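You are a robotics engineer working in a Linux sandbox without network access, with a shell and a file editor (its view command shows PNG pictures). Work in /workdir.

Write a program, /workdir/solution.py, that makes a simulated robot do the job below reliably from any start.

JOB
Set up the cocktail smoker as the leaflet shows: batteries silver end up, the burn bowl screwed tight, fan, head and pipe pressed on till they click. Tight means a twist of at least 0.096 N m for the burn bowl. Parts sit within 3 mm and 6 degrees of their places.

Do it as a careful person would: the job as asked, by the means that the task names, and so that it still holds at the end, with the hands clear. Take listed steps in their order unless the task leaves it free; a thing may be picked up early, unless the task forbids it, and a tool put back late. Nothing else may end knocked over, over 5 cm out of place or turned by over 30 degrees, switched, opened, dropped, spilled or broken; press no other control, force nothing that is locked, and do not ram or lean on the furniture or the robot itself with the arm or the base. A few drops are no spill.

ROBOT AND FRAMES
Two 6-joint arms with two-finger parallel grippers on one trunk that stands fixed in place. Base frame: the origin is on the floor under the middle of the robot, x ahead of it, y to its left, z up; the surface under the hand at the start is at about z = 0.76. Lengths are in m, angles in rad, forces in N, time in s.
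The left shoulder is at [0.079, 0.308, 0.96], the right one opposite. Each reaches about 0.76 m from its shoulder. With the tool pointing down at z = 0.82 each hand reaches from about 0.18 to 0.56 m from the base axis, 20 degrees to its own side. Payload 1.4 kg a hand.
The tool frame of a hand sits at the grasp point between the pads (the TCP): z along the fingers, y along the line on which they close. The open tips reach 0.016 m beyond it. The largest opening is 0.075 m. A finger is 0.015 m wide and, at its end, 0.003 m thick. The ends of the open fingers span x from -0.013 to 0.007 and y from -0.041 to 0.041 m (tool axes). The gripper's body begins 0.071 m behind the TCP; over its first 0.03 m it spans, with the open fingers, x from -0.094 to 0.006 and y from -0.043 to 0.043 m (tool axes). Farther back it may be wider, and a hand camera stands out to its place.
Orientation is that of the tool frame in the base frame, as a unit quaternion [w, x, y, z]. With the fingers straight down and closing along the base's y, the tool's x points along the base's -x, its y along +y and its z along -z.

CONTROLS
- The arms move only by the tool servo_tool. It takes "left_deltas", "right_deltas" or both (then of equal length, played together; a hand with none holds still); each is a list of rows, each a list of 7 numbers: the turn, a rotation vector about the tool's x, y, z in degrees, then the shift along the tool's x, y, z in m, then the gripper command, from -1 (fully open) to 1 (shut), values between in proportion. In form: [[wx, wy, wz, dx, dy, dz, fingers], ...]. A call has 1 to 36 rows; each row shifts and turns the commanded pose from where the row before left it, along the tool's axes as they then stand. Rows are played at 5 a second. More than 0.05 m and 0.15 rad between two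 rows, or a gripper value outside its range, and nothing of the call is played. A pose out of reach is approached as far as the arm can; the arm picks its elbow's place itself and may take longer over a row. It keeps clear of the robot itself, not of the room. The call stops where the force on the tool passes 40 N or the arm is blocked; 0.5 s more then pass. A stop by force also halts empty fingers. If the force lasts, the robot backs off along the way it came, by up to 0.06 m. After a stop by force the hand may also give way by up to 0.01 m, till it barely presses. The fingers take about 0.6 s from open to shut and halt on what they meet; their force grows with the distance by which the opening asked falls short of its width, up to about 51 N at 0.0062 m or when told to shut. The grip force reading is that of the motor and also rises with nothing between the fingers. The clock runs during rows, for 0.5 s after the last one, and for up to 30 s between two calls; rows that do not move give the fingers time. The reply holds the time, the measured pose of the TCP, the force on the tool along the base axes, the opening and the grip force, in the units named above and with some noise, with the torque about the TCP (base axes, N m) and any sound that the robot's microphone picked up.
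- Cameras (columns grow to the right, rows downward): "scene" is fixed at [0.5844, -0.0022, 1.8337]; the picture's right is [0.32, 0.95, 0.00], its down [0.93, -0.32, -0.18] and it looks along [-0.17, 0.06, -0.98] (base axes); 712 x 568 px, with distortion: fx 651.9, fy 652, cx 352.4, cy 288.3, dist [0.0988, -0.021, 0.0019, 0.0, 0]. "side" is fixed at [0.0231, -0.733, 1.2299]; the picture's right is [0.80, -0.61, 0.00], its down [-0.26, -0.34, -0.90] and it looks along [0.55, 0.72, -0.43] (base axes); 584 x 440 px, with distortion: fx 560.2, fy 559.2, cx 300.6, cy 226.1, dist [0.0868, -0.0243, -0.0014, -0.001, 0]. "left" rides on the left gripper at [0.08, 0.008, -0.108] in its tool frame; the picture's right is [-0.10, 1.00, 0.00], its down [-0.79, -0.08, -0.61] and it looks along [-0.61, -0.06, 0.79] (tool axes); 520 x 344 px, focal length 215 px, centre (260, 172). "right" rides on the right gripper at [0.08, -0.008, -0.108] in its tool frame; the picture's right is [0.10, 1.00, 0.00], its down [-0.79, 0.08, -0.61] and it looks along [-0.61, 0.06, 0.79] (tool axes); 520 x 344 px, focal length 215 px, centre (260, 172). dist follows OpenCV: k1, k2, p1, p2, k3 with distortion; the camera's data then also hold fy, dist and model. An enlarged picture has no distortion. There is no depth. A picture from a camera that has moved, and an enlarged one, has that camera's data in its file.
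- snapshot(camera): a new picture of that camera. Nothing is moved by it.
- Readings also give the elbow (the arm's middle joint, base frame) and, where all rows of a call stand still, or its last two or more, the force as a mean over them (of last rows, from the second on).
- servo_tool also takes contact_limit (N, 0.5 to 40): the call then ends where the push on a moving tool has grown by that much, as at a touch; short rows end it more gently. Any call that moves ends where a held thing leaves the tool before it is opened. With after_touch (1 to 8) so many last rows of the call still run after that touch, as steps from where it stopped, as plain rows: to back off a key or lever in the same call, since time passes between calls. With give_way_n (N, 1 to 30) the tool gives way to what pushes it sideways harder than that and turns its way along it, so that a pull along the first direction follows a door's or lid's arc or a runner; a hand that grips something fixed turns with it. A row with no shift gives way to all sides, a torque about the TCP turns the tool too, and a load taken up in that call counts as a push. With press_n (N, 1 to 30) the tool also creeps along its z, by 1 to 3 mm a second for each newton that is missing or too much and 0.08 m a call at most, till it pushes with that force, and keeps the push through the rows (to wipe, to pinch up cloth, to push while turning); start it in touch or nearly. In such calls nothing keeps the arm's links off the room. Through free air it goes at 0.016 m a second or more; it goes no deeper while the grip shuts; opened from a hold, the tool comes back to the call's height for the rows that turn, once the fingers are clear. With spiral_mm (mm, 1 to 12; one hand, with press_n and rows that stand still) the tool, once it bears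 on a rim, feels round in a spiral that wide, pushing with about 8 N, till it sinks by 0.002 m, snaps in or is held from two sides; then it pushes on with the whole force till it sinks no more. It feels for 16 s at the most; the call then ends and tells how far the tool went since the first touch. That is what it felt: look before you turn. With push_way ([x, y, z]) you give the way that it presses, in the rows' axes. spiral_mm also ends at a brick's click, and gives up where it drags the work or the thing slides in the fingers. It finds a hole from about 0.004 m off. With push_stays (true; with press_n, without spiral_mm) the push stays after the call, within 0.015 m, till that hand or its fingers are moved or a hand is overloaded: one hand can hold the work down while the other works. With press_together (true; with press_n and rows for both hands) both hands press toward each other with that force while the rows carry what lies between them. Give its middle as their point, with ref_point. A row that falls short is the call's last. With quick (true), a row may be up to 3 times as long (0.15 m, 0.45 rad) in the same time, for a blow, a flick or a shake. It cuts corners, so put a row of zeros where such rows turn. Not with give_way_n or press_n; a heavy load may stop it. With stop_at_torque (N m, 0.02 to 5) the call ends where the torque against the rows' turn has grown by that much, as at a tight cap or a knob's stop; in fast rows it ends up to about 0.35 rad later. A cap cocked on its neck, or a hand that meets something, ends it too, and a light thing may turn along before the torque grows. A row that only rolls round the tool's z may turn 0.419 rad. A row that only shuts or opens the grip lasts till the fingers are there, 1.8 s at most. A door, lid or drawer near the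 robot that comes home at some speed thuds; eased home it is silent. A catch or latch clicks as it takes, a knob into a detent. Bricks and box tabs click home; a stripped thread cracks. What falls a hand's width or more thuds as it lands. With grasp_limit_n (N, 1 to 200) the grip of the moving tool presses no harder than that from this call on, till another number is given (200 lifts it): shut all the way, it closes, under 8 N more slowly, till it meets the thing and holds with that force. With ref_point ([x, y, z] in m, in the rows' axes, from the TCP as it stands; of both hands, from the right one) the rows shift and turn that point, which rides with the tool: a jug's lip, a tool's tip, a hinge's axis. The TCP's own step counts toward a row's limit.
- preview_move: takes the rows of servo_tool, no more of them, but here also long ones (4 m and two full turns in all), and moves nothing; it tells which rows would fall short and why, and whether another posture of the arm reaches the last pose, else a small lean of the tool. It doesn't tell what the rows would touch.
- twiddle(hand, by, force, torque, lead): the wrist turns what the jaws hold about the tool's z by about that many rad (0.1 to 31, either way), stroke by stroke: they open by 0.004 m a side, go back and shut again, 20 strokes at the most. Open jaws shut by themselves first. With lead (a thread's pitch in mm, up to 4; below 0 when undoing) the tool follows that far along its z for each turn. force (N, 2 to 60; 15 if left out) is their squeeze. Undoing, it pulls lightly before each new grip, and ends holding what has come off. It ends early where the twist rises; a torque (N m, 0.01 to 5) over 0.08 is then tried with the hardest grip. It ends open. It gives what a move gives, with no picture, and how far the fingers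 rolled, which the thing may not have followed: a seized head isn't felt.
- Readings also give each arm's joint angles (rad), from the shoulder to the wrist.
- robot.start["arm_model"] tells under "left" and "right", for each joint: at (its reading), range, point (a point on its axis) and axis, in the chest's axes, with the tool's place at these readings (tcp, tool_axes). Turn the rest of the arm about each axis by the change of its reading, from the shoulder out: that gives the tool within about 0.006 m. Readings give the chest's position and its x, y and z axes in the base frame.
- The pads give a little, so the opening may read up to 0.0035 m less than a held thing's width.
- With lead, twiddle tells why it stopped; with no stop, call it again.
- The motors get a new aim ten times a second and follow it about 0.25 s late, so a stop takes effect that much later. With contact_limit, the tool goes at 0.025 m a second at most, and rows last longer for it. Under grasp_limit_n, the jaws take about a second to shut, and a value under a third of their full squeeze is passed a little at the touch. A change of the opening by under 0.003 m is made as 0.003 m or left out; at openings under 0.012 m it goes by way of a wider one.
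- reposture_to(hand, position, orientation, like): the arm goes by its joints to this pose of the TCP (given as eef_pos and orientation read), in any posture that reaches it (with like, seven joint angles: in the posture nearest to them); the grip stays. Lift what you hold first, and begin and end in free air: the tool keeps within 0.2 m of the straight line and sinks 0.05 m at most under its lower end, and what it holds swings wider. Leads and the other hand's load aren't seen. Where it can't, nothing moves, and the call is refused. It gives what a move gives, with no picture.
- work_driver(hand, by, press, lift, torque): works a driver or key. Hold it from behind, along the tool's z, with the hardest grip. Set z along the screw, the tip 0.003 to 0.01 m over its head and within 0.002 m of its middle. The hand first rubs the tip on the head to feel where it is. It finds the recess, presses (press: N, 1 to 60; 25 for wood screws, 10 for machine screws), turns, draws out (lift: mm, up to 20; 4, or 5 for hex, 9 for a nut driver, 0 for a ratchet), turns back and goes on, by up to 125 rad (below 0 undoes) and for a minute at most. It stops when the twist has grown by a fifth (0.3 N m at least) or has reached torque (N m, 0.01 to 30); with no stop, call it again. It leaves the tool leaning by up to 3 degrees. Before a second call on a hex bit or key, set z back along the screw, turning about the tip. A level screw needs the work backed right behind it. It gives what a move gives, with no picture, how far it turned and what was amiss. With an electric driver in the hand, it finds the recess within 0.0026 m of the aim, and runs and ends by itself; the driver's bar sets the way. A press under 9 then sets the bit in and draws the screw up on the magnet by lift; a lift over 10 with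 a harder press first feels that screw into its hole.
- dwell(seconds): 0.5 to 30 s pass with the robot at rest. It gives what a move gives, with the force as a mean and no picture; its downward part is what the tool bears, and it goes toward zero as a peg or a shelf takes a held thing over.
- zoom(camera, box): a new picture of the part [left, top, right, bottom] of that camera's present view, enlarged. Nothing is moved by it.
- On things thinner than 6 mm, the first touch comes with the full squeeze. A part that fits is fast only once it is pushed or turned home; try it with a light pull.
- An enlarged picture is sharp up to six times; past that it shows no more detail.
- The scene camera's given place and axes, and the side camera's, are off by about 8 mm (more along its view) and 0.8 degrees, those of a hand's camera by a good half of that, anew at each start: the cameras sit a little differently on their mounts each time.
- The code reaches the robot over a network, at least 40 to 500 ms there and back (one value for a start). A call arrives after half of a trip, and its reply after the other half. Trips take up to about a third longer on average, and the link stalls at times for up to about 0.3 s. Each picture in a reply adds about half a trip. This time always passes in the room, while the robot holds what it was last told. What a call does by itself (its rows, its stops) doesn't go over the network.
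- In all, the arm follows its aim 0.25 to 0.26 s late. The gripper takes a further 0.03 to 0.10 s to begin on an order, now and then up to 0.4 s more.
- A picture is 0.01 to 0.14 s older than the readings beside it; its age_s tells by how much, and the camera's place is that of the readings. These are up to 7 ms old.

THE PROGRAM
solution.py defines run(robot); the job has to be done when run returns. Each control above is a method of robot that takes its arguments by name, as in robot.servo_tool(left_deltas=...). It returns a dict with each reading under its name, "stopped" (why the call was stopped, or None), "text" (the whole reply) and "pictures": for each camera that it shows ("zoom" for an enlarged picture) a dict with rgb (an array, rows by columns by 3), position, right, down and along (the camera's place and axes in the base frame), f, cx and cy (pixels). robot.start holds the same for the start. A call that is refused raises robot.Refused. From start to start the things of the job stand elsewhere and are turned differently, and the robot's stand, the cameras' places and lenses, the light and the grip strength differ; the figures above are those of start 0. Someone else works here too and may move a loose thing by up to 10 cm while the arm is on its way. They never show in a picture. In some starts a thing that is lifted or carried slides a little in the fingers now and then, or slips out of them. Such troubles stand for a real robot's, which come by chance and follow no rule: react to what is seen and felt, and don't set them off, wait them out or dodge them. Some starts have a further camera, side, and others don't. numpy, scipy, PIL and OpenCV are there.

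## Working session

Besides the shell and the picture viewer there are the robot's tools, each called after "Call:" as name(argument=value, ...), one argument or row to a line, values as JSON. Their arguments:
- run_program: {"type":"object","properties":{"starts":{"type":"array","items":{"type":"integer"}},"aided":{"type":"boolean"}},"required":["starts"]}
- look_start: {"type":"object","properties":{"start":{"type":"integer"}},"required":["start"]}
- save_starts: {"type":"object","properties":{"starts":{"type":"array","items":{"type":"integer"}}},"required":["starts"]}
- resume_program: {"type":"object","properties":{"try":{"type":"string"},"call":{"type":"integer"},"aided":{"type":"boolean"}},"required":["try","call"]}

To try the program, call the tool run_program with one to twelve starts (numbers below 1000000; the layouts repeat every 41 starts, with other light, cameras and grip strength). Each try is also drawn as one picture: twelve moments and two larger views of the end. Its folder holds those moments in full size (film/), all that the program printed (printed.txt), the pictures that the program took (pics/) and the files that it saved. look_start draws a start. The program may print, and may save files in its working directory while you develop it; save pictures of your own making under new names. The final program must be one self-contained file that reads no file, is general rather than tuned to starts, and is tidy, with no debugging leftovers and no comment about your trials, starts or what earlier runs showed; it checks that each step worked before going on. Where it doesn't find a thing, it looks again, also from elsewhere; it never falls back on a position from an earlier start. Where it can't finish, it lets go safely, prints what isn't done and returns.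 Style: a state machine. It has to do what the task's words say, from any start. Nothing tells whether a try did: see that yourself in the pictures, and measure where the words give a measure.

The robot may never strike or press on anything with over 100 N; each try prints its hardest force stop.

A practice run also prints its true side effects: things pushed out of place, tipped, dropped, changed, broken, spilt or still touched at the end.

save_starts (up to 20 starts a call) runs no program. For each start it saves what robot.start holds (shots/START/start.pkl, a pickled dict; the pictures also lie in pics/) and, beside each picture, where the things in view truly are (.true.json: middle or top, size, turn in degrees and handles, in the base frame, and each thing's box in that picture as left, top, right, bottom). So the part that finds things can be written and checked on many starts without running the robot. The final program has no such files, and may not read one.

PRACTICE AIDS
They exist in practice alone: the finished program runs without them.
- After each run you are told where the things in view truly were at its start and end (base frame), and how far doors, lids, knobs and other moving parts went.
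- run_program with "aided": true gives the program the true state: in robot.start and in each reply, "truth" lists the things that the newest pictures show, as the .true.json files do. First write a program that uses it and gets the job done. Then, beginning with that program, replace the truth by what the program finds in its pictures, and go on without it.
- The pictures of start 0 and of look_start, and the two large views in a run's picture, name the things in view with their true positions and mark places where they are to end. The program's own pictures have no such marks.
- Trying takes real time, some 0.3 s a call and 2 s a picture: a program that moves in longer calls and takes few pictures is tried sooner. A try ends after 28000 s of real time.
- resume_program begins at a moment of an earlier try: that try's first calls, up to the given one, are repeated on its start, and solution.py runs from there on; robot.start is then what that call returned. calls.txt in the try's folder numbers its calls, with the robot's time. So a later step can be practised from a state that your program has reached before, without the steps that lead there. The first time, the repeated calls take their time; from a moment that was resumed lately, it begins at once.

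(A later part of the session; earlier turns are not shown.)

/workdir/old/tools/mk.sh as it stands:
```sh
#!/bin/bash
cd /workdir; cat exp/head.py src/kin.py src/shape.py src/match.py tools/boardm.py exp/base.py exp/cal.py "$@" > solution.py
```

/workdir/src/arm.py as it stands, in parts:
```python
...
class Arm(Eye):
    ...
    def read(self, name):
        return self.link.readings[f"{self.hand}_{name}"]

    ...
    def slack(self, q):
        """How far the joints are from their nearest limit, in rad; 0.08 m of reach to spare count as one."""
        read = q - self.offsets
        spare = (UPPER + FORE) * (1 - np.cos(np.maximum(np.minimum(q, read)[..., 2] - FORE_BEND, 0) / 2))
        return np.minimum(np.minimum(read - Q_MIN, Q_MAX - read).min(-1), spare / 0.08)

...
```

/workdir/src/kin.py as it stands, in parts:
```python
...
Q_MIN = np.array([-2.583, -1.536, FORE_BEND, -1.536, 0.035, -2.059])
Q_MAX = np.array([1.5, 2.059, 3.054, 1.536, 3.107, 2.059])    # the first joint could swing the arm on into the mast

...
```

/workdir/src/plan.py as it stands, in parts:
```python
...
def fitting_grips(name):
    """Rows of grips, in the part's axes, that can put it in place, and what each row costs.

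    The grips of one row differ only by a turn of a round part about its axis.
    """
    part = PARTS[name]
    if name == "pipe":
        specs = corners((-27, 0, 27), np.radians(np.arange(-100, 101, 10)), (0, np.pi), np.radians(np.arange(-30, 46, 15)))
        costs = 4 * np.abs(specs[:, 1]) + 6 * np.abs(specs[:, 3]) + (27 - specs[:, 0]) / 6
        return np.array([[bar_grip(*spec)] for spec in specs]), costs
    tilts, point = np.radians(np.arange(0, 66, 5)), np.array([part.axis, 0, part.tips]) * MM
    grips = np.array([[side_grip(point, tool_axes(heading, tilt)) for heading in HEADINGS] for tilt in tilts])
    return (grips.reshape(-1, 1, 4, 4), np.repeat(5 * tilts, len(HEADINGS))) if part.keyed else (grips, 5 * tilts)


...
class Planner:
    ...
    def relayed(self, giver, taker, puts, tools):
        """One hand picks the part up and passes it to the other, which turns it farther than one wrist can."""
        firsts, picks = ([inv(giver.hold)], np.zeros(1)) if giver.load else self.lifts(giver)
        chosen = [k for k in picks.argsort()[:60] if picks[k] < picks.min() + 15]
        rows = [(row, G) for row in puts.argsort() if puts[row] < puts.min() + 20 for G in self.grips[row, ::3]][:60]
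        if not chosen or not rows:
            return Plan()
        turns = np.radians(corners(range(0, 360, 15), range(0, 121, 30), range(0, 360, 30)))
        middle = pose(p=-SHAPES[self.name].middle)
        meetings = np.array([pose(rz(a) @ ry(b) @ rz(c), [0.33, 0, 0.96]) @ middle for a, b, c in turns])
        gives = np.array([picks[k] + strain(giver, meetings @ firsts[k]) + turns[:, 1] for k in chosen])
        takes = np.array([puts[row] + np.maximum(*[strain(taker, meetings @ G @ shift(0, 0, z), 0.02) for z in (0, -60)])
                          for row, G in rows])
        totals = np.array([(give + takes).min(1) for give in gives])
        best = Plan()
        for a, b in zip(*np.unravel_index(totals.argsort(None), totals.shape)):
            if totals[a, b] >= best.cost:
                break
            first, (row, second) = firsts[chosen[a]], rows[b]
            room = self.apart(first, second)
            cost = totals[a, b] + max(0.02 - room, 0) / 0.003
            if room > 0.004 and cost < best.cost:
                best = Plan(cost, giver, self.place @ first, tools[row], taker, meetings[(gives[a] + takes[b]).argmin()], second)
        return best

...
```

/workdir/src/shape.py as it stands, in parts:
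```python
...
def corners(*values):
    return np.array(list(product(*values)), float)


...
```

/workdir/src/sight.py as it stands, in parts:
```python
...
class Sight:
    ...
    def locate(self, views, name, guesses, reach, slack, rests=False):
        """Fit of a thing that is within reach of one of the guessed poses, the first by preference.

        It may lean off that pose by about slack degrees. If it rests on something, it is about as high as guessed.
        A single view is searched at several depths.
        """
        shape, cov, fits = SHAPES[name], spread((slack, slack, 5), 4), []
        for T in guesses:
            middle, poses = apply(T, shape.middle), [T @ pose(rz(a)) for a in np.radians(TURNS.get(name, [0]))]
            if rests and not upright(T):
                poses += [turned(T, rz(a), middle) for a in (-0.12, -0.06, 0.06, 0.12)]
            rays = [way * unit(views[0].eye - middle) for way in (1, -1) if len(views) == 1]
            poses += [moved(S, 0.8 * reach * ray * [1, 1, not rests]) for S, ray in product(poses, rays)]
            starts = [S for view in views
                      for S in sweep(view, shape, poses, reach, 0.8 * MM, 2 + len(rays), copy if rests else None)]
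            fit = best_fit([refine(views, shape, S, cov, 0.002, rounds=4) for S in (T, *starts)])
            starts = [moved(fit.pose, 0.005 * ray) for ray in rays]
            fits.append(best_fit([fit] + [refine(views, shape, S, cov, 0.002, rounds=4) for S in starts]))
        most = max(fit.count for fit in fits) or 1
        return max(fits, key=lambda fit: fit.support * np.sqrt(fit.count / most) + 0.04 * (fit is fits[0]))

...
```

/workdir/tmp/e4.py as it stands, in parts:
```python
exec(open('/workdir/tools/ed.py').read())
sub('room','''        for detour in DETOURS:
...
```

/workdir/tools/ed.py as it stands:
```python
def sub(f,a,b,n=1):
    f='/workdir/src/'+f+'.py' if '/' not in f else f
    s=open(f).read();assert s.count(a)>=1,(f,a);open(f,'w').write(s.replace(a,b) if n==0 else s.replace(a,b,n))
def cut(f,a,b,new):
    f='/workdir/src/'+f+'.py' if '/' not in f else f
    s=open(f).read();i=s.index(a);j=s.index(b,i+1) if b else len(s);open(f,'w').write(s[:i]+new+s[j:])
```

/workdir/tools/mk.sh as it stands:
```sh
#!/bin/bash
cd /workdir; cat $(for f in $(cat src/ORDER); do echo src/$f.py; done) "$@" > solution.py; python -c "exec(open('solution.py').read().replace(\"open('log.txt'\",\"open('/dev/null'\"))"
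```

```bash
cd /workdir && cat > tmp/e.py <<'EOF'
exec(open('tools/ed.py').read())
sub('kin','Q_MAX = np.array([1.5, 2.059, 3.054, 1.536, 3.107, 2.059])    # the first joint could swing the arm on into the mast','Q_MAX = np.array([1.48, 2.059, 3.054, 1.536, 3.107, 2.059])    # the first joint stops well short of the robot\'s mast')
sub('arm','''        return np.minimum(np.minimum(read - Q_MIN, Q_MAX - read).min(-1), spare / 0.08)''','''        return np.minimum(np.minimum(read - Q_MIN, (Q_MAX - read) * [3, 1, 1, 1, 1, 1]).min(-1), spare / 0.08)''')
sub('sight','np.sqrt(fit.count / most)','np.cbrt(fit.count / most)')
EOF
python tmp/e.py; python tools/relay.py '03[78]*'; cp src/plan.py tmp/plan_new.py; cat > tmp/e.py <<'EOF'
exec(open('tools/ed.py').read())
sub('plan','''        turns = np.radians(corners(range(0, 360, 15), range(0, 121, 30), range(0, 360, 30)))
''','''        turns = corners(*map(np.radians, (range(0, 360, 15), range(0, 121, 30), range(0, 360, 30))), (-0.06, 0.06))
''')
sub('plan','[0.33, 0, 0.96]) @ middle for a, b, c in turns','[0.33, y, 0.96]) @ middle for a, b, c, y in turns')
EOF
python tmp/e.py; python tools/relay.py '03[78]*'
```

```text
037_start13 right 15.4 (24 33) (-1 40) meet (112 44) (-19 35) mast 316 177 route 130 fing-motor end 117 cam-fing 7.2s
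037_start17 right 11.9 (-23 42) (-1 60) meet (97 42) (-60 60) mast 315 223 route 134 fing-motor end 110 fing-motor 5.9s
037_start41 right 21.6 (-15 50) (-1 80) meet (75 80) (-105 50) mast 317 223 route 139 fing-motor end 92 fing-motor 7.3s
037_start42 right 15.3 (-10 50) (-26 42) meet (106 42) (-41 53) mast 310 193 route 122 fing-motor end 109 motor-fing 4.9s
038_start18 right 15.6 (19 33) (2 40) meet (98 31) (-29 48) mast 308 176 route 130 fing-motor end 117 cam-fing 6.4s
038_start43 right 17.7 (15 61) (5 30) meet (-4 62) (-109 64) mast 193 223 route 117 fing-motor end 97 fing-motor 8.7s
038_start44 right 11.7 (-5 52) (-1 50) meet (101 52) (-60 50) mast 317 223 route 135 fing-motor end 110 fing-motor 4.6s
038_start47 right 11.2 (-8 52) (-2 50) meet (101 52) (-60 50) mast 317 223 route 135 fing-motor end 110 fing-motor 6.2s
038_start50 right 11.9 (10 70) (-0 40) meet (109 45) (-50 67) mast 313 223 route 130 fing-motor end 119 fing-motor 5.8s
037_start13 right 15.4 (24 33) (-1 40) meet (98 31) (-29 48) mast 317 165 route 130 fing-motor end 117 cam-fing 7.7s
037_start17 right 11.6 (-23 42) (-1 60) meet (97 42) (-60 60) mast 320 223 route 132 fing-motor end 110 fing-motor 6.1s
037_start41 right 20.1 (13 33) (-1 60) meet (7 66) (-104 51) mast 173 223 route 117 fing-motor end 97 fing-motor 7.3s
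037_start42 right 14.3 (-10 60) (-3 50) meet (103 36) (-53 77) mast 317 205 route 119 fing-motor end 119 fing-motor 5.4s
038_start18 right 16.1 (19 33) (2 40) meet (112 44) (-19 35) mast 308 209 route 120 fing-motor end 117 cam-fing 7.2s
038_start43 right 20.4 (-2 60) (5 80) meet (94 87) (-97 55) mast 315 223 route 143 fing-motor end 93 fing-motor 12.4s
038_start44 right 11.2 (-5 52) (-1 50) meet (101 52) (-60 50) mast 321 223 route 133 fing-motor end 110 fing-motor 5.1s
038_start47 right 11.0 (-8 52) (-2 50) meet (101 52) (-60 50) mast 321 223 route 133 fing-motor end 110 fing-motor 6.5s
038_start50 right 11.0 (-7 61) (-0 40) meet (92 33) (-60 70) mast 316 223 route 129 fing-motor end 110 fing-motor 6.1s
```

```bash
cd /workdir && cat > tmp/e.py <<'EOF'
exec(open('tools/ed.py').read())
sub('plan','(-0.06, 0.06))','(-0.06, 0, 0.06))')
sub('plan','''        costs = 4 * np.abs(specs[:, 1]) + 6 * np.abs(specs[:, 3]) + (27 - specs[:, 0]) / 6
''','''        along, lean, _, tilt = specs.T
        costs = 4 * np.abs(lean) + 10 * np.maximum(np.abs(lean) - 1.1, 0) + 6 * np.abs(tilt) + (27 - along) / 6
''')
sub('arm','''        """How far the joints are from their nearest limit, in rad; 0.08 m of reach to spare count as one."""''','''        """How far the joints are from their nearest limit, in rad; a third of one before the mast, or 0.08 m of reach, is one."""''')
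EOF
python tmp/e.py; python tools/relay.py '03[78]*'; tools/mk.sh exp/dev.py; for k in 1 2; do timeout 250 python tools/mock.py $k from:dome one 2>&1 | tail -3; done
```

```text
037_start13 right 15.4 (24 33) (-1 40) meet (112 44) (-19 35) mast 316 177 route 130 fing-motor end 117 cam-fing 8.1s
037_start17 right 11.6 (-23 42) (-1 60) meet (97 42) (-60 60) mast 320 223 route 132 fing-motor end 110 fing-motor 6.2s
037_start41 right 20.1 (13 33) (-1 60) meet (7 66) (-104 51) mast 173 223 route 117 fing-motor end 97 fing-motor 7.4s
037_start42 right 14.3 (-10 60) (-3 50) meet (103 36) (-53 77) mast 317 205 route 119 fing-motor end 119 fing-motor 5.2s
038_start18 right 15.6 (19 33) (2 40) meet (98 31) (-29 48) mast 308 176 route 130 fing-motor end 117 cam-fing 6.8s
038_start43 right 12.5 (21 42) (5 30) meet (107 40) (-19 41) mast 313 164 route 130 fing-motor end 117 cam-fing 7.2s
038_start44 right 11.2 (-5 52) (-1 50) meet (101 52) (-60 50) mast 321 223 route 133 fing-motor end 110 fing-motor 4.9s
038_start47 right 11.0 (-8 52) (-2 50) meet (101 52) (-60 50) mast 321 223 route 133 fing-motor end 110 fing-motor 6.1s
038_start50 right 11.0 (-7 61) (-0 40) meet (92 33) (-60 70) mast 316 223 route 129 fing-motor end 110 fing-motor 5.8s
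dome t=6 ('left', '4.2', '(-0 45)', '(-23 45)') None: approach grasp [ 0.37 -0.07  0.96] (37 45) 60 carry align insert release check 
pipe t=48 ('right', '14.2', '(-9 60)', '(-3 50)') ('(103 36)', '(-53 77)'): approach grasp hand_over [ 0.34 -0.18  1.  ] (47 45) 46 carry align insert press release check The smoker is set up.
finish 132.0 43 cpu 18.253566026687622
dome t=5 ('left', '2.0', '(10 20)', '(-15 20)') None: approach grasp [ 0.35 -0.    0.96] (46 45) 60 carry align insert release check 
pipe t=44 ('right', '18.3', '(15 61)', '(5 30)') ('(-4 62)', '(-109 64)'): approach grasp hand_over [ 0.3  -0.08  1.  ] (42 45) 60 carry align insert press release check The smoker is set up.
finish 130.0 43 cpu 23.689655542373657
```

Call:
run_program(
  starts=[45,46,48,49,51,52,53,54,55,56,57,59],
)

```text
start 45: the program ran to its end; ended at 1019 s after 674 calls; force stops 0; side effects: none; picture: runs/039_start45/film.png
truly, at the start (base frame, m): battery middle [0.529, -0.101, 0.799], turned -87.0 degrees; battery middle [0.532, -0.153, 0.799], turned -87.0 degrees; oak pellet middle [0.535, -0.205, 0.789], turned -87.0 degrees; rocks glass middle [0.355, 0.265, 0.792], turned -88.0 degrees; ice ball middle [0.36, 0.401, 0.783], turned -88.0 degrees; smoke dome middle [0.55, 0.388, 0.825], turned -66.0 degrees; fan wheel middle [0.418, -0.115, 0.767], turned -49.0 degrees; smoker head middle [0.46, -0.233, 0.782], turned -87.0 degrees; burn bowl middle [0.408, -0.302, 0.773], turned -88.0 degrees; smoke pipe middle [0.622, -0.246, 0.815], turned 86.0 degrees; saucer middle [0.233, -0.778, 0.93], turned -179.0 degrees; smoker board middle [0.528, 0.08, 0.806], turned -89.0 degrees; hibiscus bottle middle [0.542, -0.648, 0.793], turned 4.0 degrees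; top left island unit drawer middle [-0.008, -0.711, 0.783], slid to 0.0 (shut 0.0, open 0.475); parts holder middle [0.532, -0.153, 0.774], turned -87.0 degrees; ice mould middle [0.36, 0.401, 0.765], turned -88.0 degrees
truly, at the end (base frame, m): battery middle [0.539, 0.017, 0.829], turned -71.0 degrees; battery middle [0.518, 0.016, 0.829], turned -89.0 degrees; oak pellet middle [0.53, -0.021, 0.89], turned -57.0 degrees; rocks glass middle [0.526, 0.141, 0.812], turned -108.0 degrees; ice ball middle [0.526, 0.14, 0.81], turned -117.0 degrees; smoke dome middle [0.525, 0.141, 0.845], turned -86.0 degrees; fan wheel middle [0.529, -0.015, 0.849], turned -71.0 degrees; smoker head middle [0.529, -0.003, 0.857], turned -89.0 degrees; burn bowl middle [0.529, -0.021, 0.876], turned 132.0 degrees; smoke pipe middle [0.527, 0.081, 0.904], turned -89.0 degrees; ice mould middle [0.36, 0.401, 0.765], turned -88.0 degrees; saucer middle [0.233, -0.778, 0.93], turned -179.0 degrees; shot glass middle [0.049, -0.792, 0.95], turned -179.0 degrees
truly, parts that move: top left island unit drawer slides from 0 (shut) to 475 (open) mm: 0 at the start, 0 to 0 on the way, 0 at the end
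The smoker is set up.

start 46: the program ran to its end; ended at 1161 s after 925 calls; force stops 0; side effects: none; picture: runs/039_start46/film.png
truly, at the start (base frame, m): battery middle [0.524, -0.221, 0.799], turned -99.0 degrees; battery middle [0.516, -0.272, 0.799], turned -99.0 degrees; oak pellet middle [0.507, -0.324, 0.789], turned -99.0 degrees; rocks glass middle [0.401, 0.184, 0.792], turned -62.0 degrees; ice ball middle [0.441, 0.339, 0.783], turned -70.0 degrees; smoke dome middle [0.562, 0.293, 0.825], turned -92.0 degrees; fan wheel middle [0.455, -0.2, 0.767], turned -95.0 degrees; smoker head middle [0.374, -0.285, 0.782], turned -107.0 degrees; burn bowl middle [0.39, -0.384, 0.773], turned -73.0 degrees; smoke pipe middle [0.683, -0.343, 0.815], turned 53.0 degrees; ice mould middle [0.441, 0.339, 0.765], turned -70.0 degrees; parts holder middle [0.516, -0.272, 0.774], turned -99.0 degrees; smoker board middle [0.519, 0.004, 0.806], turned -96.0 degrees
truly, at the end (base frame, m): battery middle [0.523, -0.06, 0.829], turned -76.0 degrees; battery middle [0.502, -0.058, 0.829], turned -96.0 degrees; oak pellet middle [0.51, -0.097, 0.891], turned -66.0 degrees; rocks glass middle [0.525, 0.065, 0.812], turned -83.0 degrees; ice ball middle [0.441, 0.339, 0.783], turned -70.0 degrees; smoke dome middle [0.562, 0.293, 0.825], turned -92.0 degrees; fan wheel middle [0.51, -0.09, 0.849], turned -73.0 degrees; smoker head middle [0.511, -0.078, 0.857], turned -96.0 degrees; burn bowl middle [0.51, -0.096, 0.877], turned 143.0 degrees; smoke pipe middle [0.683, -0.343, 0.815], turned 53.0 degrees; saucer middle [0.123, -0.812, 0.93], turned 174.0 degrees; ice mould middle [0.441, 0.339, 0.765], turned -70.0 degrees
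Not done: ice, dome, pipe

start 48: the program ran to its end; ended at 1142 s after 720 calls; force stops 0; side effects: none; picture: runs/039_start48/film.png
truly, at the start (base frame, m): battery middle [0.525, -0.087, 0.799], turned -81.0 degrees; battery middle [0.533, -0.138, 0.799], turned -81.0 degrees; oak pellet middle [0.542, -0.189, 0.789], turned -81.0 degrees; rocks glass middle [0.37, 0.267, 0.792], turned -78.0 degrees; ice ball middle [0.366, 0.417, 0.783], turned -62.0 degrees; smoke dome middle [0.531, 0.406, 0.825], turned -94.0 degrees; fan wheel middle [0.387, 0.01, 0.767], turned -73.0 degrees; smoker head middle [0.459, -0.208, 0.782], turned -87.0 degrees; burn bowl middle [0.375, -0.238, 0.773], turned -67.0 degrees; smoke pipe middle [0.659, -0.206, 0.815], turned 110.0 degrees; smoker board middle [0.516, 0.121, 0.806], turned -84.0 degrees; saucer middle [0.289, -0.757, 0.93], turned -174.0 degrees; ice mould middle [0.366, 0.417, 0.765], turned -62.0 degrees; leaflet middle [0.676, 0.122, 0.905], turned -83.0 degrees; top left island unit drawer middle [0.043, -0.709, 0.783], slid to 0.0 (shut 0.0, open 0.475); hibiscus bottle middle [0.587, -0.603, 0.793], turned 9.0 degrees
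truly, at the end (base frame, m): battery middle [0.532, 0.06, 0.829], turned -67.0 degrees; battery middle [0.512, 0.057, 0.829], turned -51.0 degrees; oak pellet middle [0.526, 0.022, 0.891], turned -53.0 degrees; rocks glass middle [0.509, 0.182, 0.812], turned -90.0 degrees; ice ball middle [0.508, 0.182, 0.81], turned -99.0 degrees; smoke dome middle [0.51, 0.183, 0.845], turned -110.0 degrees; fan wheel middle [0.525, 0.027, 0.849], turned -36.0 degrees; smoker head middle [0.524, 0.039, 0.857], turned -84.0 degrees; burn bowl middle [0.526, 0.022, 0.877], turned 107.0 degrees; smoke pipe middle [0.515, 0.123, 0.904], turned -84.0 degrees; saucer middle [0.289, -0.757, 0.93], turned -174.0 degrees; ice mould middle [0.366, 0.418, 0.765], turned -62.0 degrees; shot glass middle [0.106, -0.786, 0.95], turned -174.0 degrees; top left island unit drawer middle [0.043, -0.709, 0.783], slid to 0.0 (shut 0.0, open 0.475)
truly, parts that move: top left island unit drawer slides from 0 (shut) to 475 (open) mm: 0 at the start, 0 to 0 on the way, 0 at the end
The smoker is set up.

start 49: the program ran to its end; ended at 1195 s after 710 calls; force stops 0; side effects: none; picture: runs/039_start49/film.png
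truly, at the start (base frame, m): battery middle [0.531, -0.171, 0.799], turned -61.0 degrees; battery middle [0.556, -0.216, 0.799], turned -61.0 degrees; oak pellet middle [0.581, -0.262, 0.789], turned -61.0 degrees; rocks glass middle [0.427, 0.336, 0.792], turned -85.0 degrees; ice ball middle [0.534, 0.294, 0.783], turned -87.0 degrees; smoke dome middle [0.637, 0.387, 0.825], turned -82.0 degrees; fan wheel middle [0.384, -0.095, 0.767], turned -82.0 degrees; smoker head middle [0.424, -0.236, 0.782], turned -95.0 degrees; burn bowl middle [0.462, -0.314, 0.773], turned -90.0 degrees; smoke pipe middle [0.727, -0.227, 0.815], turned 70.0 degrees; smoker board middle [0.524, 0.092, 0.806], turned -86.0 degrees; ice mould middle [0.534, 0.294, 0.765], turned -87.0 degrees; parts holder middle [0.556, -0.216, 0.774], turned -61.0 degrees; leaflet middle [0.7, 0.101, 0.905], turned -85.0 degrees
truly, at the end (base frame, m): battery middle [0.538, 0.029, 0.829], turned -18.0 degrees; battery middle [0.518, 0.028, 0.829], turned -35.0 degrees; oak pellet middle [0.531, -0.008, 0.89], turned -34.0 degrees; rocks glass middle [0.519, 0.153, 0.812], turned -104.0 degrees; ice ball middle [0.518, 0.152, 0.81], turned -104.0 degrees; smoke dome middle [0.519, 0.154, 0.845], turned -99.0 degrees; fan wheel middle [0.53, -0.002, 0.849], turned -98.0 degrees; smoker head middle [0.529, 0.01, 0.857], turned -86.0 degrees; burn bowl middle [0.53, -0.008, 0.876], turned 137.0 degrees; smoke pipe middle [0.523, 0.093, 0.904], turned -86.0 degrees; saucer middle [0.27, -0.778, 0.93], turned -176.0 degrees; shot glass middle [0.086, -0.801, 0.95], turned -176.0 degrees
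truly, parts that move: top left island unit drawer slides from 0 (shut) to 475 (open) mm: 0 at the start, 0 to 0 on the way, 0 at the end
The smoker is set up.

start 51: the program ran to its end; ended at 1202 s after 783 calls; force stops 1, the hardest at 43 N; side effects: none; picture: runs/039_start51/film.png
truly, at the start (base frame, m): battery middle [0.587, -0.155, 0.799], turned -114.0 degrees; battery middle [0.566, -0.203, 0.799], turned -114.0 degrees; oak pellet middle [0.544, -0.25, 0.789], turned -114.0 degrees; rocks glass middle [0.406, 0.328, 0.792], turned -89.0 degrees; ice ball middle [0.466, 0.441, 0.783], turned -55.0 degrees; smoke dome middle [0.584, 0.395, 0.825], turned -82.0 degrees; fan wheel middle [0.388, -0.136, 0.767], turned -99.0 degrees; smoker head middle [0.422, -0.218, 0.782], turned -125.0 degrees; burn bowl middle [0.395, -0.325, 0.773], turned -86.0 degrees; smoke pipe middle [0.68, -0.227, 0.815], turned 91.0 degrees; saucer middle [0.29, -0.771, 0.93], turned -175.0 degrees; smoker board middle [0.524, 0.105, 0.806], turned -85.0 degrees; top left island unit drawer middle [0.044, -0.721, 0.783], slid to 0.0 (shut 0.0, open 0.475); hibiscus bottle middle [0.589, -0.62, 0.793], turned 8.0 degrees; leaflet middle [0.689, 0.112, 0.905], turned -83.0 degrees
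truly, at the end (base frame, m): battery middle [0.54, 0.043, 0.829], turned -94.0 degrees; battery middle [0.519, 0.041, 0.829], turned -94.0 degrees; oak pellet middle [0.534, 0.005, 0.89], turned -72.0 degrees; rocks glass middle [0.518, 0.166, 0.816], turned -102.0 degrees; ice ball middle [0.515, 0.167, 0.813], turned -112.0 degrees; smoke dome middle [0.517, 0.166, 0.845], turned -97.0 degrees; fan wheel middle [0.533, 0.011, 0.849], turned -103.0 degrees; smoker head middle [0.531, 0.023, 0.857], turned -84.0 degrees; burn bowl middle [0.533, 0.005, 0.876], turned 117.0 degrees; smoke pipe middle [0.523, 0.106, 0.904], turned -84.0 degrees; saucer middle [0.29, -0.771, 0.93], turned -175.0 degrees; shot glass middle [0.106, -0.798, 0.95], turned -175.0 degrees; ice mould middle [0.466, 0.441, 0.765], turned -55.0 degrees; top left island unit drawer middle [0.044, -0.721, 0.783], slid to 0.0 (shut 0.0, open 0.475)
truly, parts that move: top left island unit drawer slides from 0 (shut) to 475 (open) mm: 0 at the start, 0 to 0 on the way, 0 at the end
The smoker is set up.

start 52: the program ran to its end; ended at 1260 s after 726 calls; force stops 0; side effects: none; picture: runs/039_start52/film.png
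truly, at the start (base frame, m): battery middle [0.498, -0.197, 0.799], turned -85.0 degrees; battery middle [0.503, -0.249, 0.799], turned -85.0 degrees; oak pellet middle [0.507, -0.3, 0.789], turned -85.0 degrees; rocks glass middle [0.4, 0.227, 0.792], turned -105.0 degrees; ice ball middle [0.483, 0.261, 0.783], turned -110.0 degrees; smoke dome middle [0.62, 0.326, 0.825], turned -109.0 degrees; fan wheel middle [0.364, -0.112, 0.767], turned -121.0 degrees; smoker head middle [0.386, -0.298, 0.782], turned -87.0 degrees; burn bowl middle [0.439, -0.376, 0.773], turned -100.0 degrees; smoke pipe middle [0.616, -0.338, 0.815], turned 77.0 degrees; parts holder middle [0.503, -0.249, 0.774], turned -85.0 degrees; smoker board middle [0.531, 0.011, 0.806], turned -94.0 degrees; ice mould middle [0.483, 0.261, 0.765], turned -110.0 degrees; parts holder middle [0.616, -0.339, 0.791], turned -103.0 degrees; leaflet middle [0.691, -0.007, 0.905], turned -94.0 degrees
truly, at the end (base frame, m): battery middle [0.537, -0.052, 0.829], turned -51.0 degrees; battery middle [0.516, -0.051, 0.829], turned -74.0 degrees; oak pellet middle [0.525, -0.088, 0.89], turned -66.0 degrees; rocks glass middle [0.535, 0.073, 0.812], turned -130.0 degrees; ice ball middle [0.536, 0.073, 0.81], turned -125.0 degrees; smoke dome middle [0.535, 0.073, 0.845], turned -134.0 degrees; fan wheel middle [0.525, -0.083, 0.849], turned -107.0 degrees; smoker head middle [0.526, -0.071, 0.857], turned -95.0 degrees; burn bowl middle [0.525, -0.089, 0.876], turned 107.0 degrees; smoke pipe middle [0.531, 0.013, 0.905], turned -93.0 degrees; saucer middle [0.158, -0.815, 0.93], turned 176.0 degrees
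The smoker is set up.

start 53: the program ran to its end; ended at 1146 s after 699 calls; force stops 0; side effects: none; picture: runs/039_start53/film.png
truly, at the start (base frame, m): battery middle [0.562, -0.133, 0.799], turned -102.0 degrees; battery middle [0.551, -0.184, 0.799], turned -102.0 degrees; oak pellet middle [0.54, -0.235, 0.789], turned -102.0 degrees; rocks glass middle [0.364, 0.281, 0.792], turned -84.0 degrees; ice ball middle [0.359, 0.363, 0.783], turned -51.0 degrees; smoke dome middle [0.534, 0.423, 0.825], turned -93.0 degrees; fan wheel middle [0.423, -0.015, 0.767], turned -70.0 degrees; smoker head middle [0.444, -0.2, 0.782], turned -95.0 degrees; burn bowl middle [0.379, -0.219, 0.773], turned -87.0 degrees; smoke pipe middle [0.726, -0.213, 0.815], turned 83.0 degrees; smoker board middle [0.529, 0.102, 0.806], turned -86.0 degrees; ice mould middle [0.359, 0.363, 0.765], turned -51.0 degrees; hibiscus bottle middle [0.576, -0.625, 0.793], turned 7.0 degrees; leaflet middle [0.705, 0.114, 0.905], turned -86.0 degrees
truly, at the end (base frame, m): battery middle [0.543, 0.04, 0.829], turned -75.0 degrees; battery middle [0.522, 0.038, 0.829], turned -77.0 degrees; oak pellet middle [0.536, 0.002, 0.89], turned -79.0 degrees; rocks glass middle [0.525, 0.163, 0.812], turned -98.0 degrees; ice ball middle [0.526, 0.163, 0.81], turned -77.0 degrees; smoke dome middle [0.523, 0.164, 0.845], turned -109.0 degrees; fan wheel middle [0.535, 0.008, 0.849], turned -34.0 degrees; smoker head middle [0.534, 0.02, 0.857], turned -86.0 degrees; burn bowl middle [0.535, 0.002, 0.876], turned 96.0 degrees; smoke pipe middle [0.528, 0.103, 0.905], turned -85.0 degrees; ice mould middle [0.359, 0.363, 0.765], turned -51.0 degrees; saucer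 middle [0.273, -0.767, 0.93], turned -176.0 degrees; shot glass middle [0.089, -0.79, 0.95], turned -176.0 degrees
truly, parts that move: top left island unit drawer slides from 0 (shut) to 475 (open) mm: 0 at the start, 0 to 0 on the way, 0 at the end
The smoker is set up.

start 54: the program ran to its end; ended at 1198 s after 719 calls; force stops 0; side effects: none; picture: runs/039_start54/film.png
truly, at the start (base frame, m): battery middle [0.506, -0.144, 0.799], turned -81.0 degrees; battery middle [0.515, -0.195, 0.799], turned -81.0 degrees; oak pellet middle [0.523, -0.246, 0.789], turned -81.0 degrees; rocks glass middle [0.384, 0.263, 0.792], turned -126.0 degrees; ice ball middle [0.424, 0.427, 0.783], turned -93.0 degrees; smoke dome middle [0.597, 0.393, 0.825], turned -63.0 degrees; fan wheel middle [0.4, -0.117, 0.767], turned -56.0 degrees; smoker head middle [0.428, -0.226, 0.782], turned -97.0 degrees; burn bowl middle [0.412, -0.31, 0.773], turned -98.0 degrees; smoke pipe middle [0.646, -0.247, 0.815], turned 88.0 degrees; smoker board middle [0.524, 0.068, 0.806], turned -89.0 degrees; shot glass middle [0.033, -0.797, 0.95], turned -179.0 degrees; hibiscus bottle middle [0.528, -0.66, 0.793], turned 4.0 degrees; leaflet middle [0.7, 0.069, 0.905], turned -89.0 degrees; top left island unit drawer middle [-0.023, -0.715, 0.783], slid to 0.0 (shut 0.0, open 0.475); ice mould middle [0.424, 0.427, 0.765], turned -93.0 degrees
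truly, at the end (base frame, m): battery middle [0.535, 0.005, 0.829], turned -50.0 degrees; battery middle [0.515, 0.004, 0.829], turned -69.0 degrees; oak pellet middle [0.525, -0.033, 0.89], turned -58.0 degrees; rocks glass middle [0.523, 0.129, 0.812], turned -147.0 degrees; ice ball middle [0.524, 0.129, 0.81], turned -125.0 degrees; smoke dome middle [0.523, 0.129, 0.845], turned -85.0 degrees; fan wheel middle [0.525, -0.027, 0.849], turned -71.0 degrees; smoker head middle [0.525, -0.015, 0.857], turned -90.0 degrees; burn bowl middle [0.526, -0.033, 0.876], turned 121.0 degrees; smoke pipe middle [0.524, 0.069, 0.905], turned -88.0 degrees; saucer middle [0.217, -0.785, 0.93], turned -179.0 degrees; ice mould middle [0.424, 0.427, 0.765], turned -93.0 degrees; shot glass middle [0.033, -0.797, 0.95], turned -179.0 degrees
truly, parts that move: top left island unit drawer slides from 0 (shut) to 475 (open) mm: 0 at the start, 0 to 0 on the way, 0 at the end
The smoker is set up.

start 55: the program ran to its end; ended at 1159 s after 664 calls; force stops 0; side effects: none; picture: runs/039_start55/film.png
truly, at the start (base frame, m): battery middle [0.525, -0.216, 0.799], turned -94.0 degrees; battery middle [0.522, -0.267, 0.799], turned -94.0 degrees; oak pellet middle [0.518, -0.319, 0.789], turned -94.0 degrees; rocks glass middle [0.418, 0.211, 0.792], turned -120.0 degrees; ice ball middle [0.438, 0.337, 0.783], turned -66.0 degrees; smoke dome middle [0.573, 0.257, 0.825], turned -95.0 degrees; fan wheel middle [0.372, -0.063, 0.767], turned -95.0 degrees; smoker head middle [0.422, -0.288, 0.782], turned -113.0 degrees; burn bowl middle [0.413, -0.377, 0.773], turned -110.0 degrees; smoke pipe middle [0.638, -0.295, 0.815], turned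 100.0 degrees; ice mould middle [0.438, 0.337, 0.765], turned -66.0 degrees; parts holder middle [0.522, -0.267, 0.774], turned -94.0 degrees; smoker board middle [0.553, 0.034, 0.806], turned -91.0 degrees; parts holder middle [0.638, -0.296, 0.791], turned -80.0 degrees
truly, at the end (base frame, m): battery middle [0.561, -0.029, 0.829], turned -74.0 degrees; battery middle [0.541, -0.029, 0.829], turned -72.0 degrees; oak pellet middle [0.55, -0.065, 0.891], turned -61.0 degrees; rocks glass middle [0.554, 0.096, 0.812], turned -140.0 degrees; ice ball middle [0.554, 0.096, 0.81], turned -96.0 degrees; smoke dome middle [0.554, 0.097, 0.845], turned -116.0 degrees; fan wheel middle [0.551, -0.06, 0.849], turned -108.0 degrees; smoker head middle [0.55, -0.048, 0.857], turned -91.0 degrees; burn bowl middle [0.55, -0.066, 0.877], turned 116.0 degrees; smoke pipe middle [0.552, 0.036, 0.905], turned -92.0 degrees; ice mould middle [0.438, 0.337, 0.765], turned -66.0 degrees; saucer middle [0.226, -0.811, 0.93], turned 179.0 degrees; shot glass middle [0.04, -0.818, 0.95], turned 179.0 degrees
The smoker is set up.

start 56: the program ran to its end; ended at 1057 s after 690 calls; force stops 0; side effects: none; picture: runs/039_start56/film.png
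truly, at the start (base frame, m): battery middle [0.507, -0.185, 0.799], turned -77.0 degrees; battery middle [0.518, -0.235, 0.799], turned -77.0 degrees; oak pellet middle [0.53, -0.286, 0.789], turned -77.0 degrees; rocks glass middle [0.522, 0.201, 0.792], turned -100.0 degrees; ice ball middle [0.438, 0.371, 0.783], turned -80.0 degrees; smoke dome middle [0.681, 0.311, 0.825], turned -64.0 degrees; fan wheel middle [0.384, -0.09, 0.767], turned -82.0 degrees; smoker head middle [0.362, -0.288, 0.782], turned -126.0 degrees; burn bowl middle [0.351, -0.375, 0.773], turned -115.0 degrees; smoke pipe middle [0.691, -0.336, 0.815], turned 96.0 degrees; smoker board middle [0.518, 0.015, 0.806], turned -94.0 degrees; saucer middle [0.144, -0.811, 0.93], turned 176.0 degrees; hibiscus bottle middle [0.463, -0.711, 0.793], turned -1.0 degrees; leaflet middle [0.681, -0.005, 0.905], turned -95.0 degrees; parts holder middle [0.518, -0.235, 0.774], turned -77.0 degrees; ice mould middle [0.438, 0.371, 0.765], turned -80.0 degrees
truly, at the end (base frame, m): battery middle [0.523, -0.049, 0.829], turned -54.0 degrees; battery middle [0.503, -0.048, 0.829], turned -71.0 degrees; oak pellet middle [0.51, -0.086, 0.89], turned -69.0 degrees; rocks glass middle [0.521, 0.076, 0.812], turned -126.0 degrees; ice ball middle [0.522, 0.076, 0.81], turned -115.0 degrees; smoke dome middle [0.522, 0.076, 0.845], turned -90.0 degrees; fan wheel middle [0.511, -0.079, 0.849], turned -106.0 degrees; smoker head middle [0.512, -0.067, 0.857], turned -94.0 degrees; burn bowl middle [0.51, -0.085, 0.876], turned 101.0 degrees; smoke pipe middle [0.517, 0.016, 0.904], turned -94.0 degrees; ice mould middle [0.438, 0.372, 0.765], turned -80.0 degrees; saucer middle [0.144, -0.811, 0.93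], turned 176.0 degrees
The smoker is set up.

start 57: the program ran to its end; ended at 1117 s after 730 calls; force stops 0; side effects: none; picture: runs/039_start57/film.png
truly, at the start (base frame, m): battery middle [0.499, -0.269, 0.799], turned -89.0 degrees; battery middle [0.5, -0.321, 0.799], turned -89.0 degrees; oak pellet middle [0.501, -0.373, 0.789], turned -89.0 degrees; rocks glass middle [0.529, 0.187, 0.792], turned -112.0 degrees; ice ball middle [0.434, 0.317, 0.783], turned -114.0 degrees; smoke dome middle [0.592, 0.323, 0.825], turned -77.0 degrees; fan wheel middle [0.536, -0.188, 0.767], turned -71.0 degrees; smoker head middle [0.395, -0.277, 0.782], turned -82.0 degrees; burn bowl middle [0.329, -0.349, 0.773], turned -122.0 degrees; smoke pipe middle [0.669, -0.359, 0.815], turned 82.0 degrees; parts holder middle [0.5, -0.321, 0.774], turned -89.0 degrees; smoker board middle [0.539, -0.008, 0.806], turned -96.0 degrees; ice mould middle [0.434, 0.317, 0.765], turned -114.0 degrees
truly, at the end (base frame, m): battery middle [0.542, -0.072, 0.829], turned -56.0 degrees; battery middle [0.522, -0.07, 0.829], turned -70.0 degrees; oak pellet middle [0.528, -0.107, 0.891], turned -65.0 degrees; rocks glass middle [0.545, 0.054, 0.812], turned -139.0 degrees; ice ball middle [0.547, 0.053, 0.81], turned -141.0 degrees; smoke dome middle [0.545, 0.054, 0.845], turned -103.0 degrees; fan wheel middle [0.528, -0.102, 0.849], turned -39.0 degrees; smoker head middle [0.53, -0.09, 0.857], turned -96.0 degrees; burn bowl middle [0.528, -0.107, 0.877], turned 126.0 degrees; smoke pipe middle [0.539, -0.006, 0.905], turned -96.0 degrees; saucer middle [0.135, -0.819, 0.93], turned 174.0 degrees; ice mould middle [0.434, 0.317, 0.765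], turned -114.0 degrees; parts holder middle [0.5, -0.321, 0.774], turned -89.0 degrees
The smoker is set up.

start 59: the program ran to its end; ended at 1236 s after 668 calls; force stops 0; side effects: none; picture: runs/039_start59/film.png
truly, at the start (base frame, m): battery middle [0.528, -0.202, 0.799], turned -91.0 degrees; battery middle [0.527, -0.254, 0.799], turned -91.0 degrees; oak pellet middle [0.526, -0.306, 0.789], turned -91.0 degrees; rocks glass middle [0.425, 0.272, 0.792], turned -69.0 degrees; ice ball middle [0.538, 0.237, 0.783], turned -54.0 degrees; smoke dome middle [0.584, 0.362, 0.825], turned -83.0 degrees; fan wheel middle [0.451, -0.134, 0.767], turned -103.0 degrees; smoker head middle [0.438, -0.286, 0.782], turned -120.0 degrees; burn bowl middle [0.352, -0.275, 0.773], turned -99.0 degrees; smoke pipe middle [0.627, -0.298, 0.815], turned 80.0 degrees; smoker board middle [0.521, 0.042, 0.806], turned -89.0 degrees; parts holder middle [0.527, -0.254, 0.774], turned -91.0 degrees; ice mould middle [0.538, 0.237, 0.765], turned -54.0 degrees; parts holder middle [0.627, -0.298, 0.791], turned -100.0 degrees; leaflet middle [0.699, 0.048, 0.905], turned -88.0 degrees
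truly, at the end (base frame, m): battery middle [0.533, -0.021, 0.829], turned -48.0 degrees; battery middle [0.512, -0.021, 0.829], turned -69.0 degrees; oak pellet middle [0.524, -0.058, 0.89], turned -57.0 degrees; rocks glass middle [0.519, 0.104, 0.812], turned -88.0 degrees; ice ball middle [0.521, 0.103, 0.81], turned -62.0 degrees; smoke dome middle [0.52, 0.104, 0.845], turned -100.0 degrees; fan wheel middle [0.523, -0.052, 0.849], turned -106.0 degrees; smoker head middle [0.523, -0.04, 0.857], turned -89.0 degrees; burn bowl middle [0.523, -0.058, 0.876], turned 123.0 degrees; smoke pipe middle [0.521, 0.044, 0.904], turned -88.0 degrees; saucer middle [0.225, -0.814, 0.93], turned -179.0 degrees; shot glass middle [0.04, -0.828, 0.95], turned -179.0 degrees
The smoker is set up.
```

```bash
cd /workdir && cp -r src old/src_039 && python tools/sum.py 039_start46 039_start51 | cut -c1-1200
```

```text
# 039_start46
  'first battery' t0 FIND@0 calibrate FIND@64 a@103 (right 4.3 (15 25) (39 25))  0.81 0.82 g c align x2 0.87/2(0.5 0.6 41.0) i p r check 0.77/2(-0.2 -0.5 -0.4)
  'second battery' t217 a@150 (right 4.8 (15 25) (19 25))  0.85 0.90 g c align MOVED[-0.2 0.3 0.2|-0.2 1.5 5.2] x3 0.80/2(-0.2 0.3 39.2) i p r check 0.80/2(0.2 -0.2 -0.5)
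  'fan' t296 a@205 (right 3.3 (37 20) (59 20))  0.89 0.85 g c align x3 0.69/2(-0.0 0.1 16.7) i p !['heard: snap'] r check 0.67/2(-0.7 0.3 -1.2)
  'head' t366 a@257 (right 4.0 (17 25) (29 25))  0.86 0.87 0.82 g c align x3 0.69/2(0.3 0.4 13.2) i 0.62/2(0.2 0.1 4.1) p !['heard: snap'] r check 0.71/2(0.3 0.1 -0.1)
  'bowl' t447 a@320 (right 2.0 (-10 20) (29 20))  0.87 0.82 g c align x3 0.66/2(0.3 -0.2 16.2) i thread 0.80/2(-0.2 -0.1 3.5) sssssssss T T T r check 0.78/2(-0.4 -0.1 0.1)
  'pellet' t689 a@430 (right 3.7 (-5 25) (29 25))  0.92 0.89 g c align x2 0.87/2(0.0 0.4 21.6) i p r check 0.92/2(0.1 0.4 0.2)
  'glass' t760 a@477 (left 1.8 (0 15) (-21 15))  0.86 0.85 g c align MOVED[0.8 0.7 -0.3|-4.9 0.2 -8.9] x3 0.67/2(-0.1 -0.1 13.6) i r check 0.68/2(0.5 0.0 -0.3)
  'ice' t829 a@526 (left 2.6 (10 20) (-21 20))  0.37 LOST@528 FIND@528 a@549 (left 2.7 (30 20) (-21 20))  0.45 LOST@551 FIND@551 a@591 (left 32.7 (30 30) (-21 30))  0.22 LOST@593 FIND@593 a@634 (left 34.7 (30 30) (-21 30))  0.26 LOST@636 FIND@636 a@687 (left 4.5 (40 25) (-21 25))  0.44 LOST@689 FIND@689 a@750 (left 7.7 (30 25) (-21 25))  0.43 LOST@752 FIND@752 a@813 (left 4.0 (-50 30) (-21 30))  0.32 LOST@815 FIND@815 a@866 (right 6.4 (70 40) (39 40))  0.50 0.43 LOST@870 FIND@870 a@921 (left 23.0 (10 35) (-21 35))  0.29 LOST@923 GIVE_UP@923 FINISH@923 B:
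# 039_start51
  'first battery' t0 FIND@0 calibrate FIND@64 a@83 (right 5.4 (14 35) (34 35))  0.89 0.90 g c align x3 0.78/2(-0.7 0.5 41.0) i p r check 0.76/2(0.4 0.4 -0.5)
  'second battery' t179 a@137 (right 5.6 (14 35) (34 35))  0.83 0.90 g c align x2 0.85/2(0.3 -0.1 40.7) i p r check 0.72/2(0.2 -0.2 -0.3)
  'fan' t236 a@182 (right 4.3 (28 30) (24 30))  0.18 LOST@184 FIND@184 a@195 (right 4.4 (42 30) (24 30))  0.91 0.83 g c align x3 0.66/2(-0.3 -0.0 16.7) i 0.71/2(-1.9 0.6 8.2) align x3 0.66/2(-0.1 0.5 17.9) i p !['heard: snap'] r check 0.85/2(-0.1 -0.2 -1.2)
  'head' t370 a@285 (right 5.1 (-7 35) (34 35))  0.89 0.89 0.90 g c align x3 0.69/2(-0.5 -0.6 11.8) i p r check 0.66/2(0.3 0.0 2.5) POKE@342 !stopped in row 5 (right hand): the force on the tool passed  check 0.73/2(0.0 0.0 -1.5)
  'bowl' t476 a@364 (right 3.3 (-10 35) (34 35))  0.86 0.84 g unsettled unsettled a@381 (right 3.4 (10 35) (34 35))  0.88 0.84 g c align x3 0.75/2(-0.2 0.5 16.5) i thread 0.76/2(0.0 0.3 3.3) s unsettled ssssssss T T T r check 0.75/2(-0.1 0.3 -0.0)
  'pellet' t784 a@504 (right 4.7 (-6 35) (34 35))  0.93 0.91 g c align x3 0.84/2(0.6 0.5 22.8) i p r check 0.82/2(-1.2 0.9 0.3)
  'glass' t862 a@559 (left 1.8 (0 15) (-16 15))  0.87 0.87 g c align unsettled x4 0.76/2(-0.2 0.4 13.8) i r check 0.70/2(0.0 -0.5 -0.3)
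  'ice' t938 a@617 (left 2.2 (20 15) (-16 15))  0.92 0.93 g c align x3 0.87/2(-1.2 -0.4 6.9) i r check 0.64/2(-1.2 -2.6 -35.5)
  'dome' t1002 a@666 (left 2.9 (0 30) (-16 30))  0.83 0.77 g c align x3 0.64/2(0.0 0.7 14.2) i r check 0.64/2(-0.4 -1.4 0.9)
  'pipe' t1067 a@715 (right 11.9 (0 70) (4 40)) (relay ([19.   -3.21 79.33]) (-50 67)) 0.73 0.75 0.85 g hand_over 0.79 0.75 c align MOVED[-1.2 1.2 0.6|-0.4 -4.1 1.5] x2 0.75/2(-0.4 0.2 24.3) i p !['heard: snap'] r check 0.77/2(-0.4 1.5 -0.2)
   t1190 FINISH@781 B:
```

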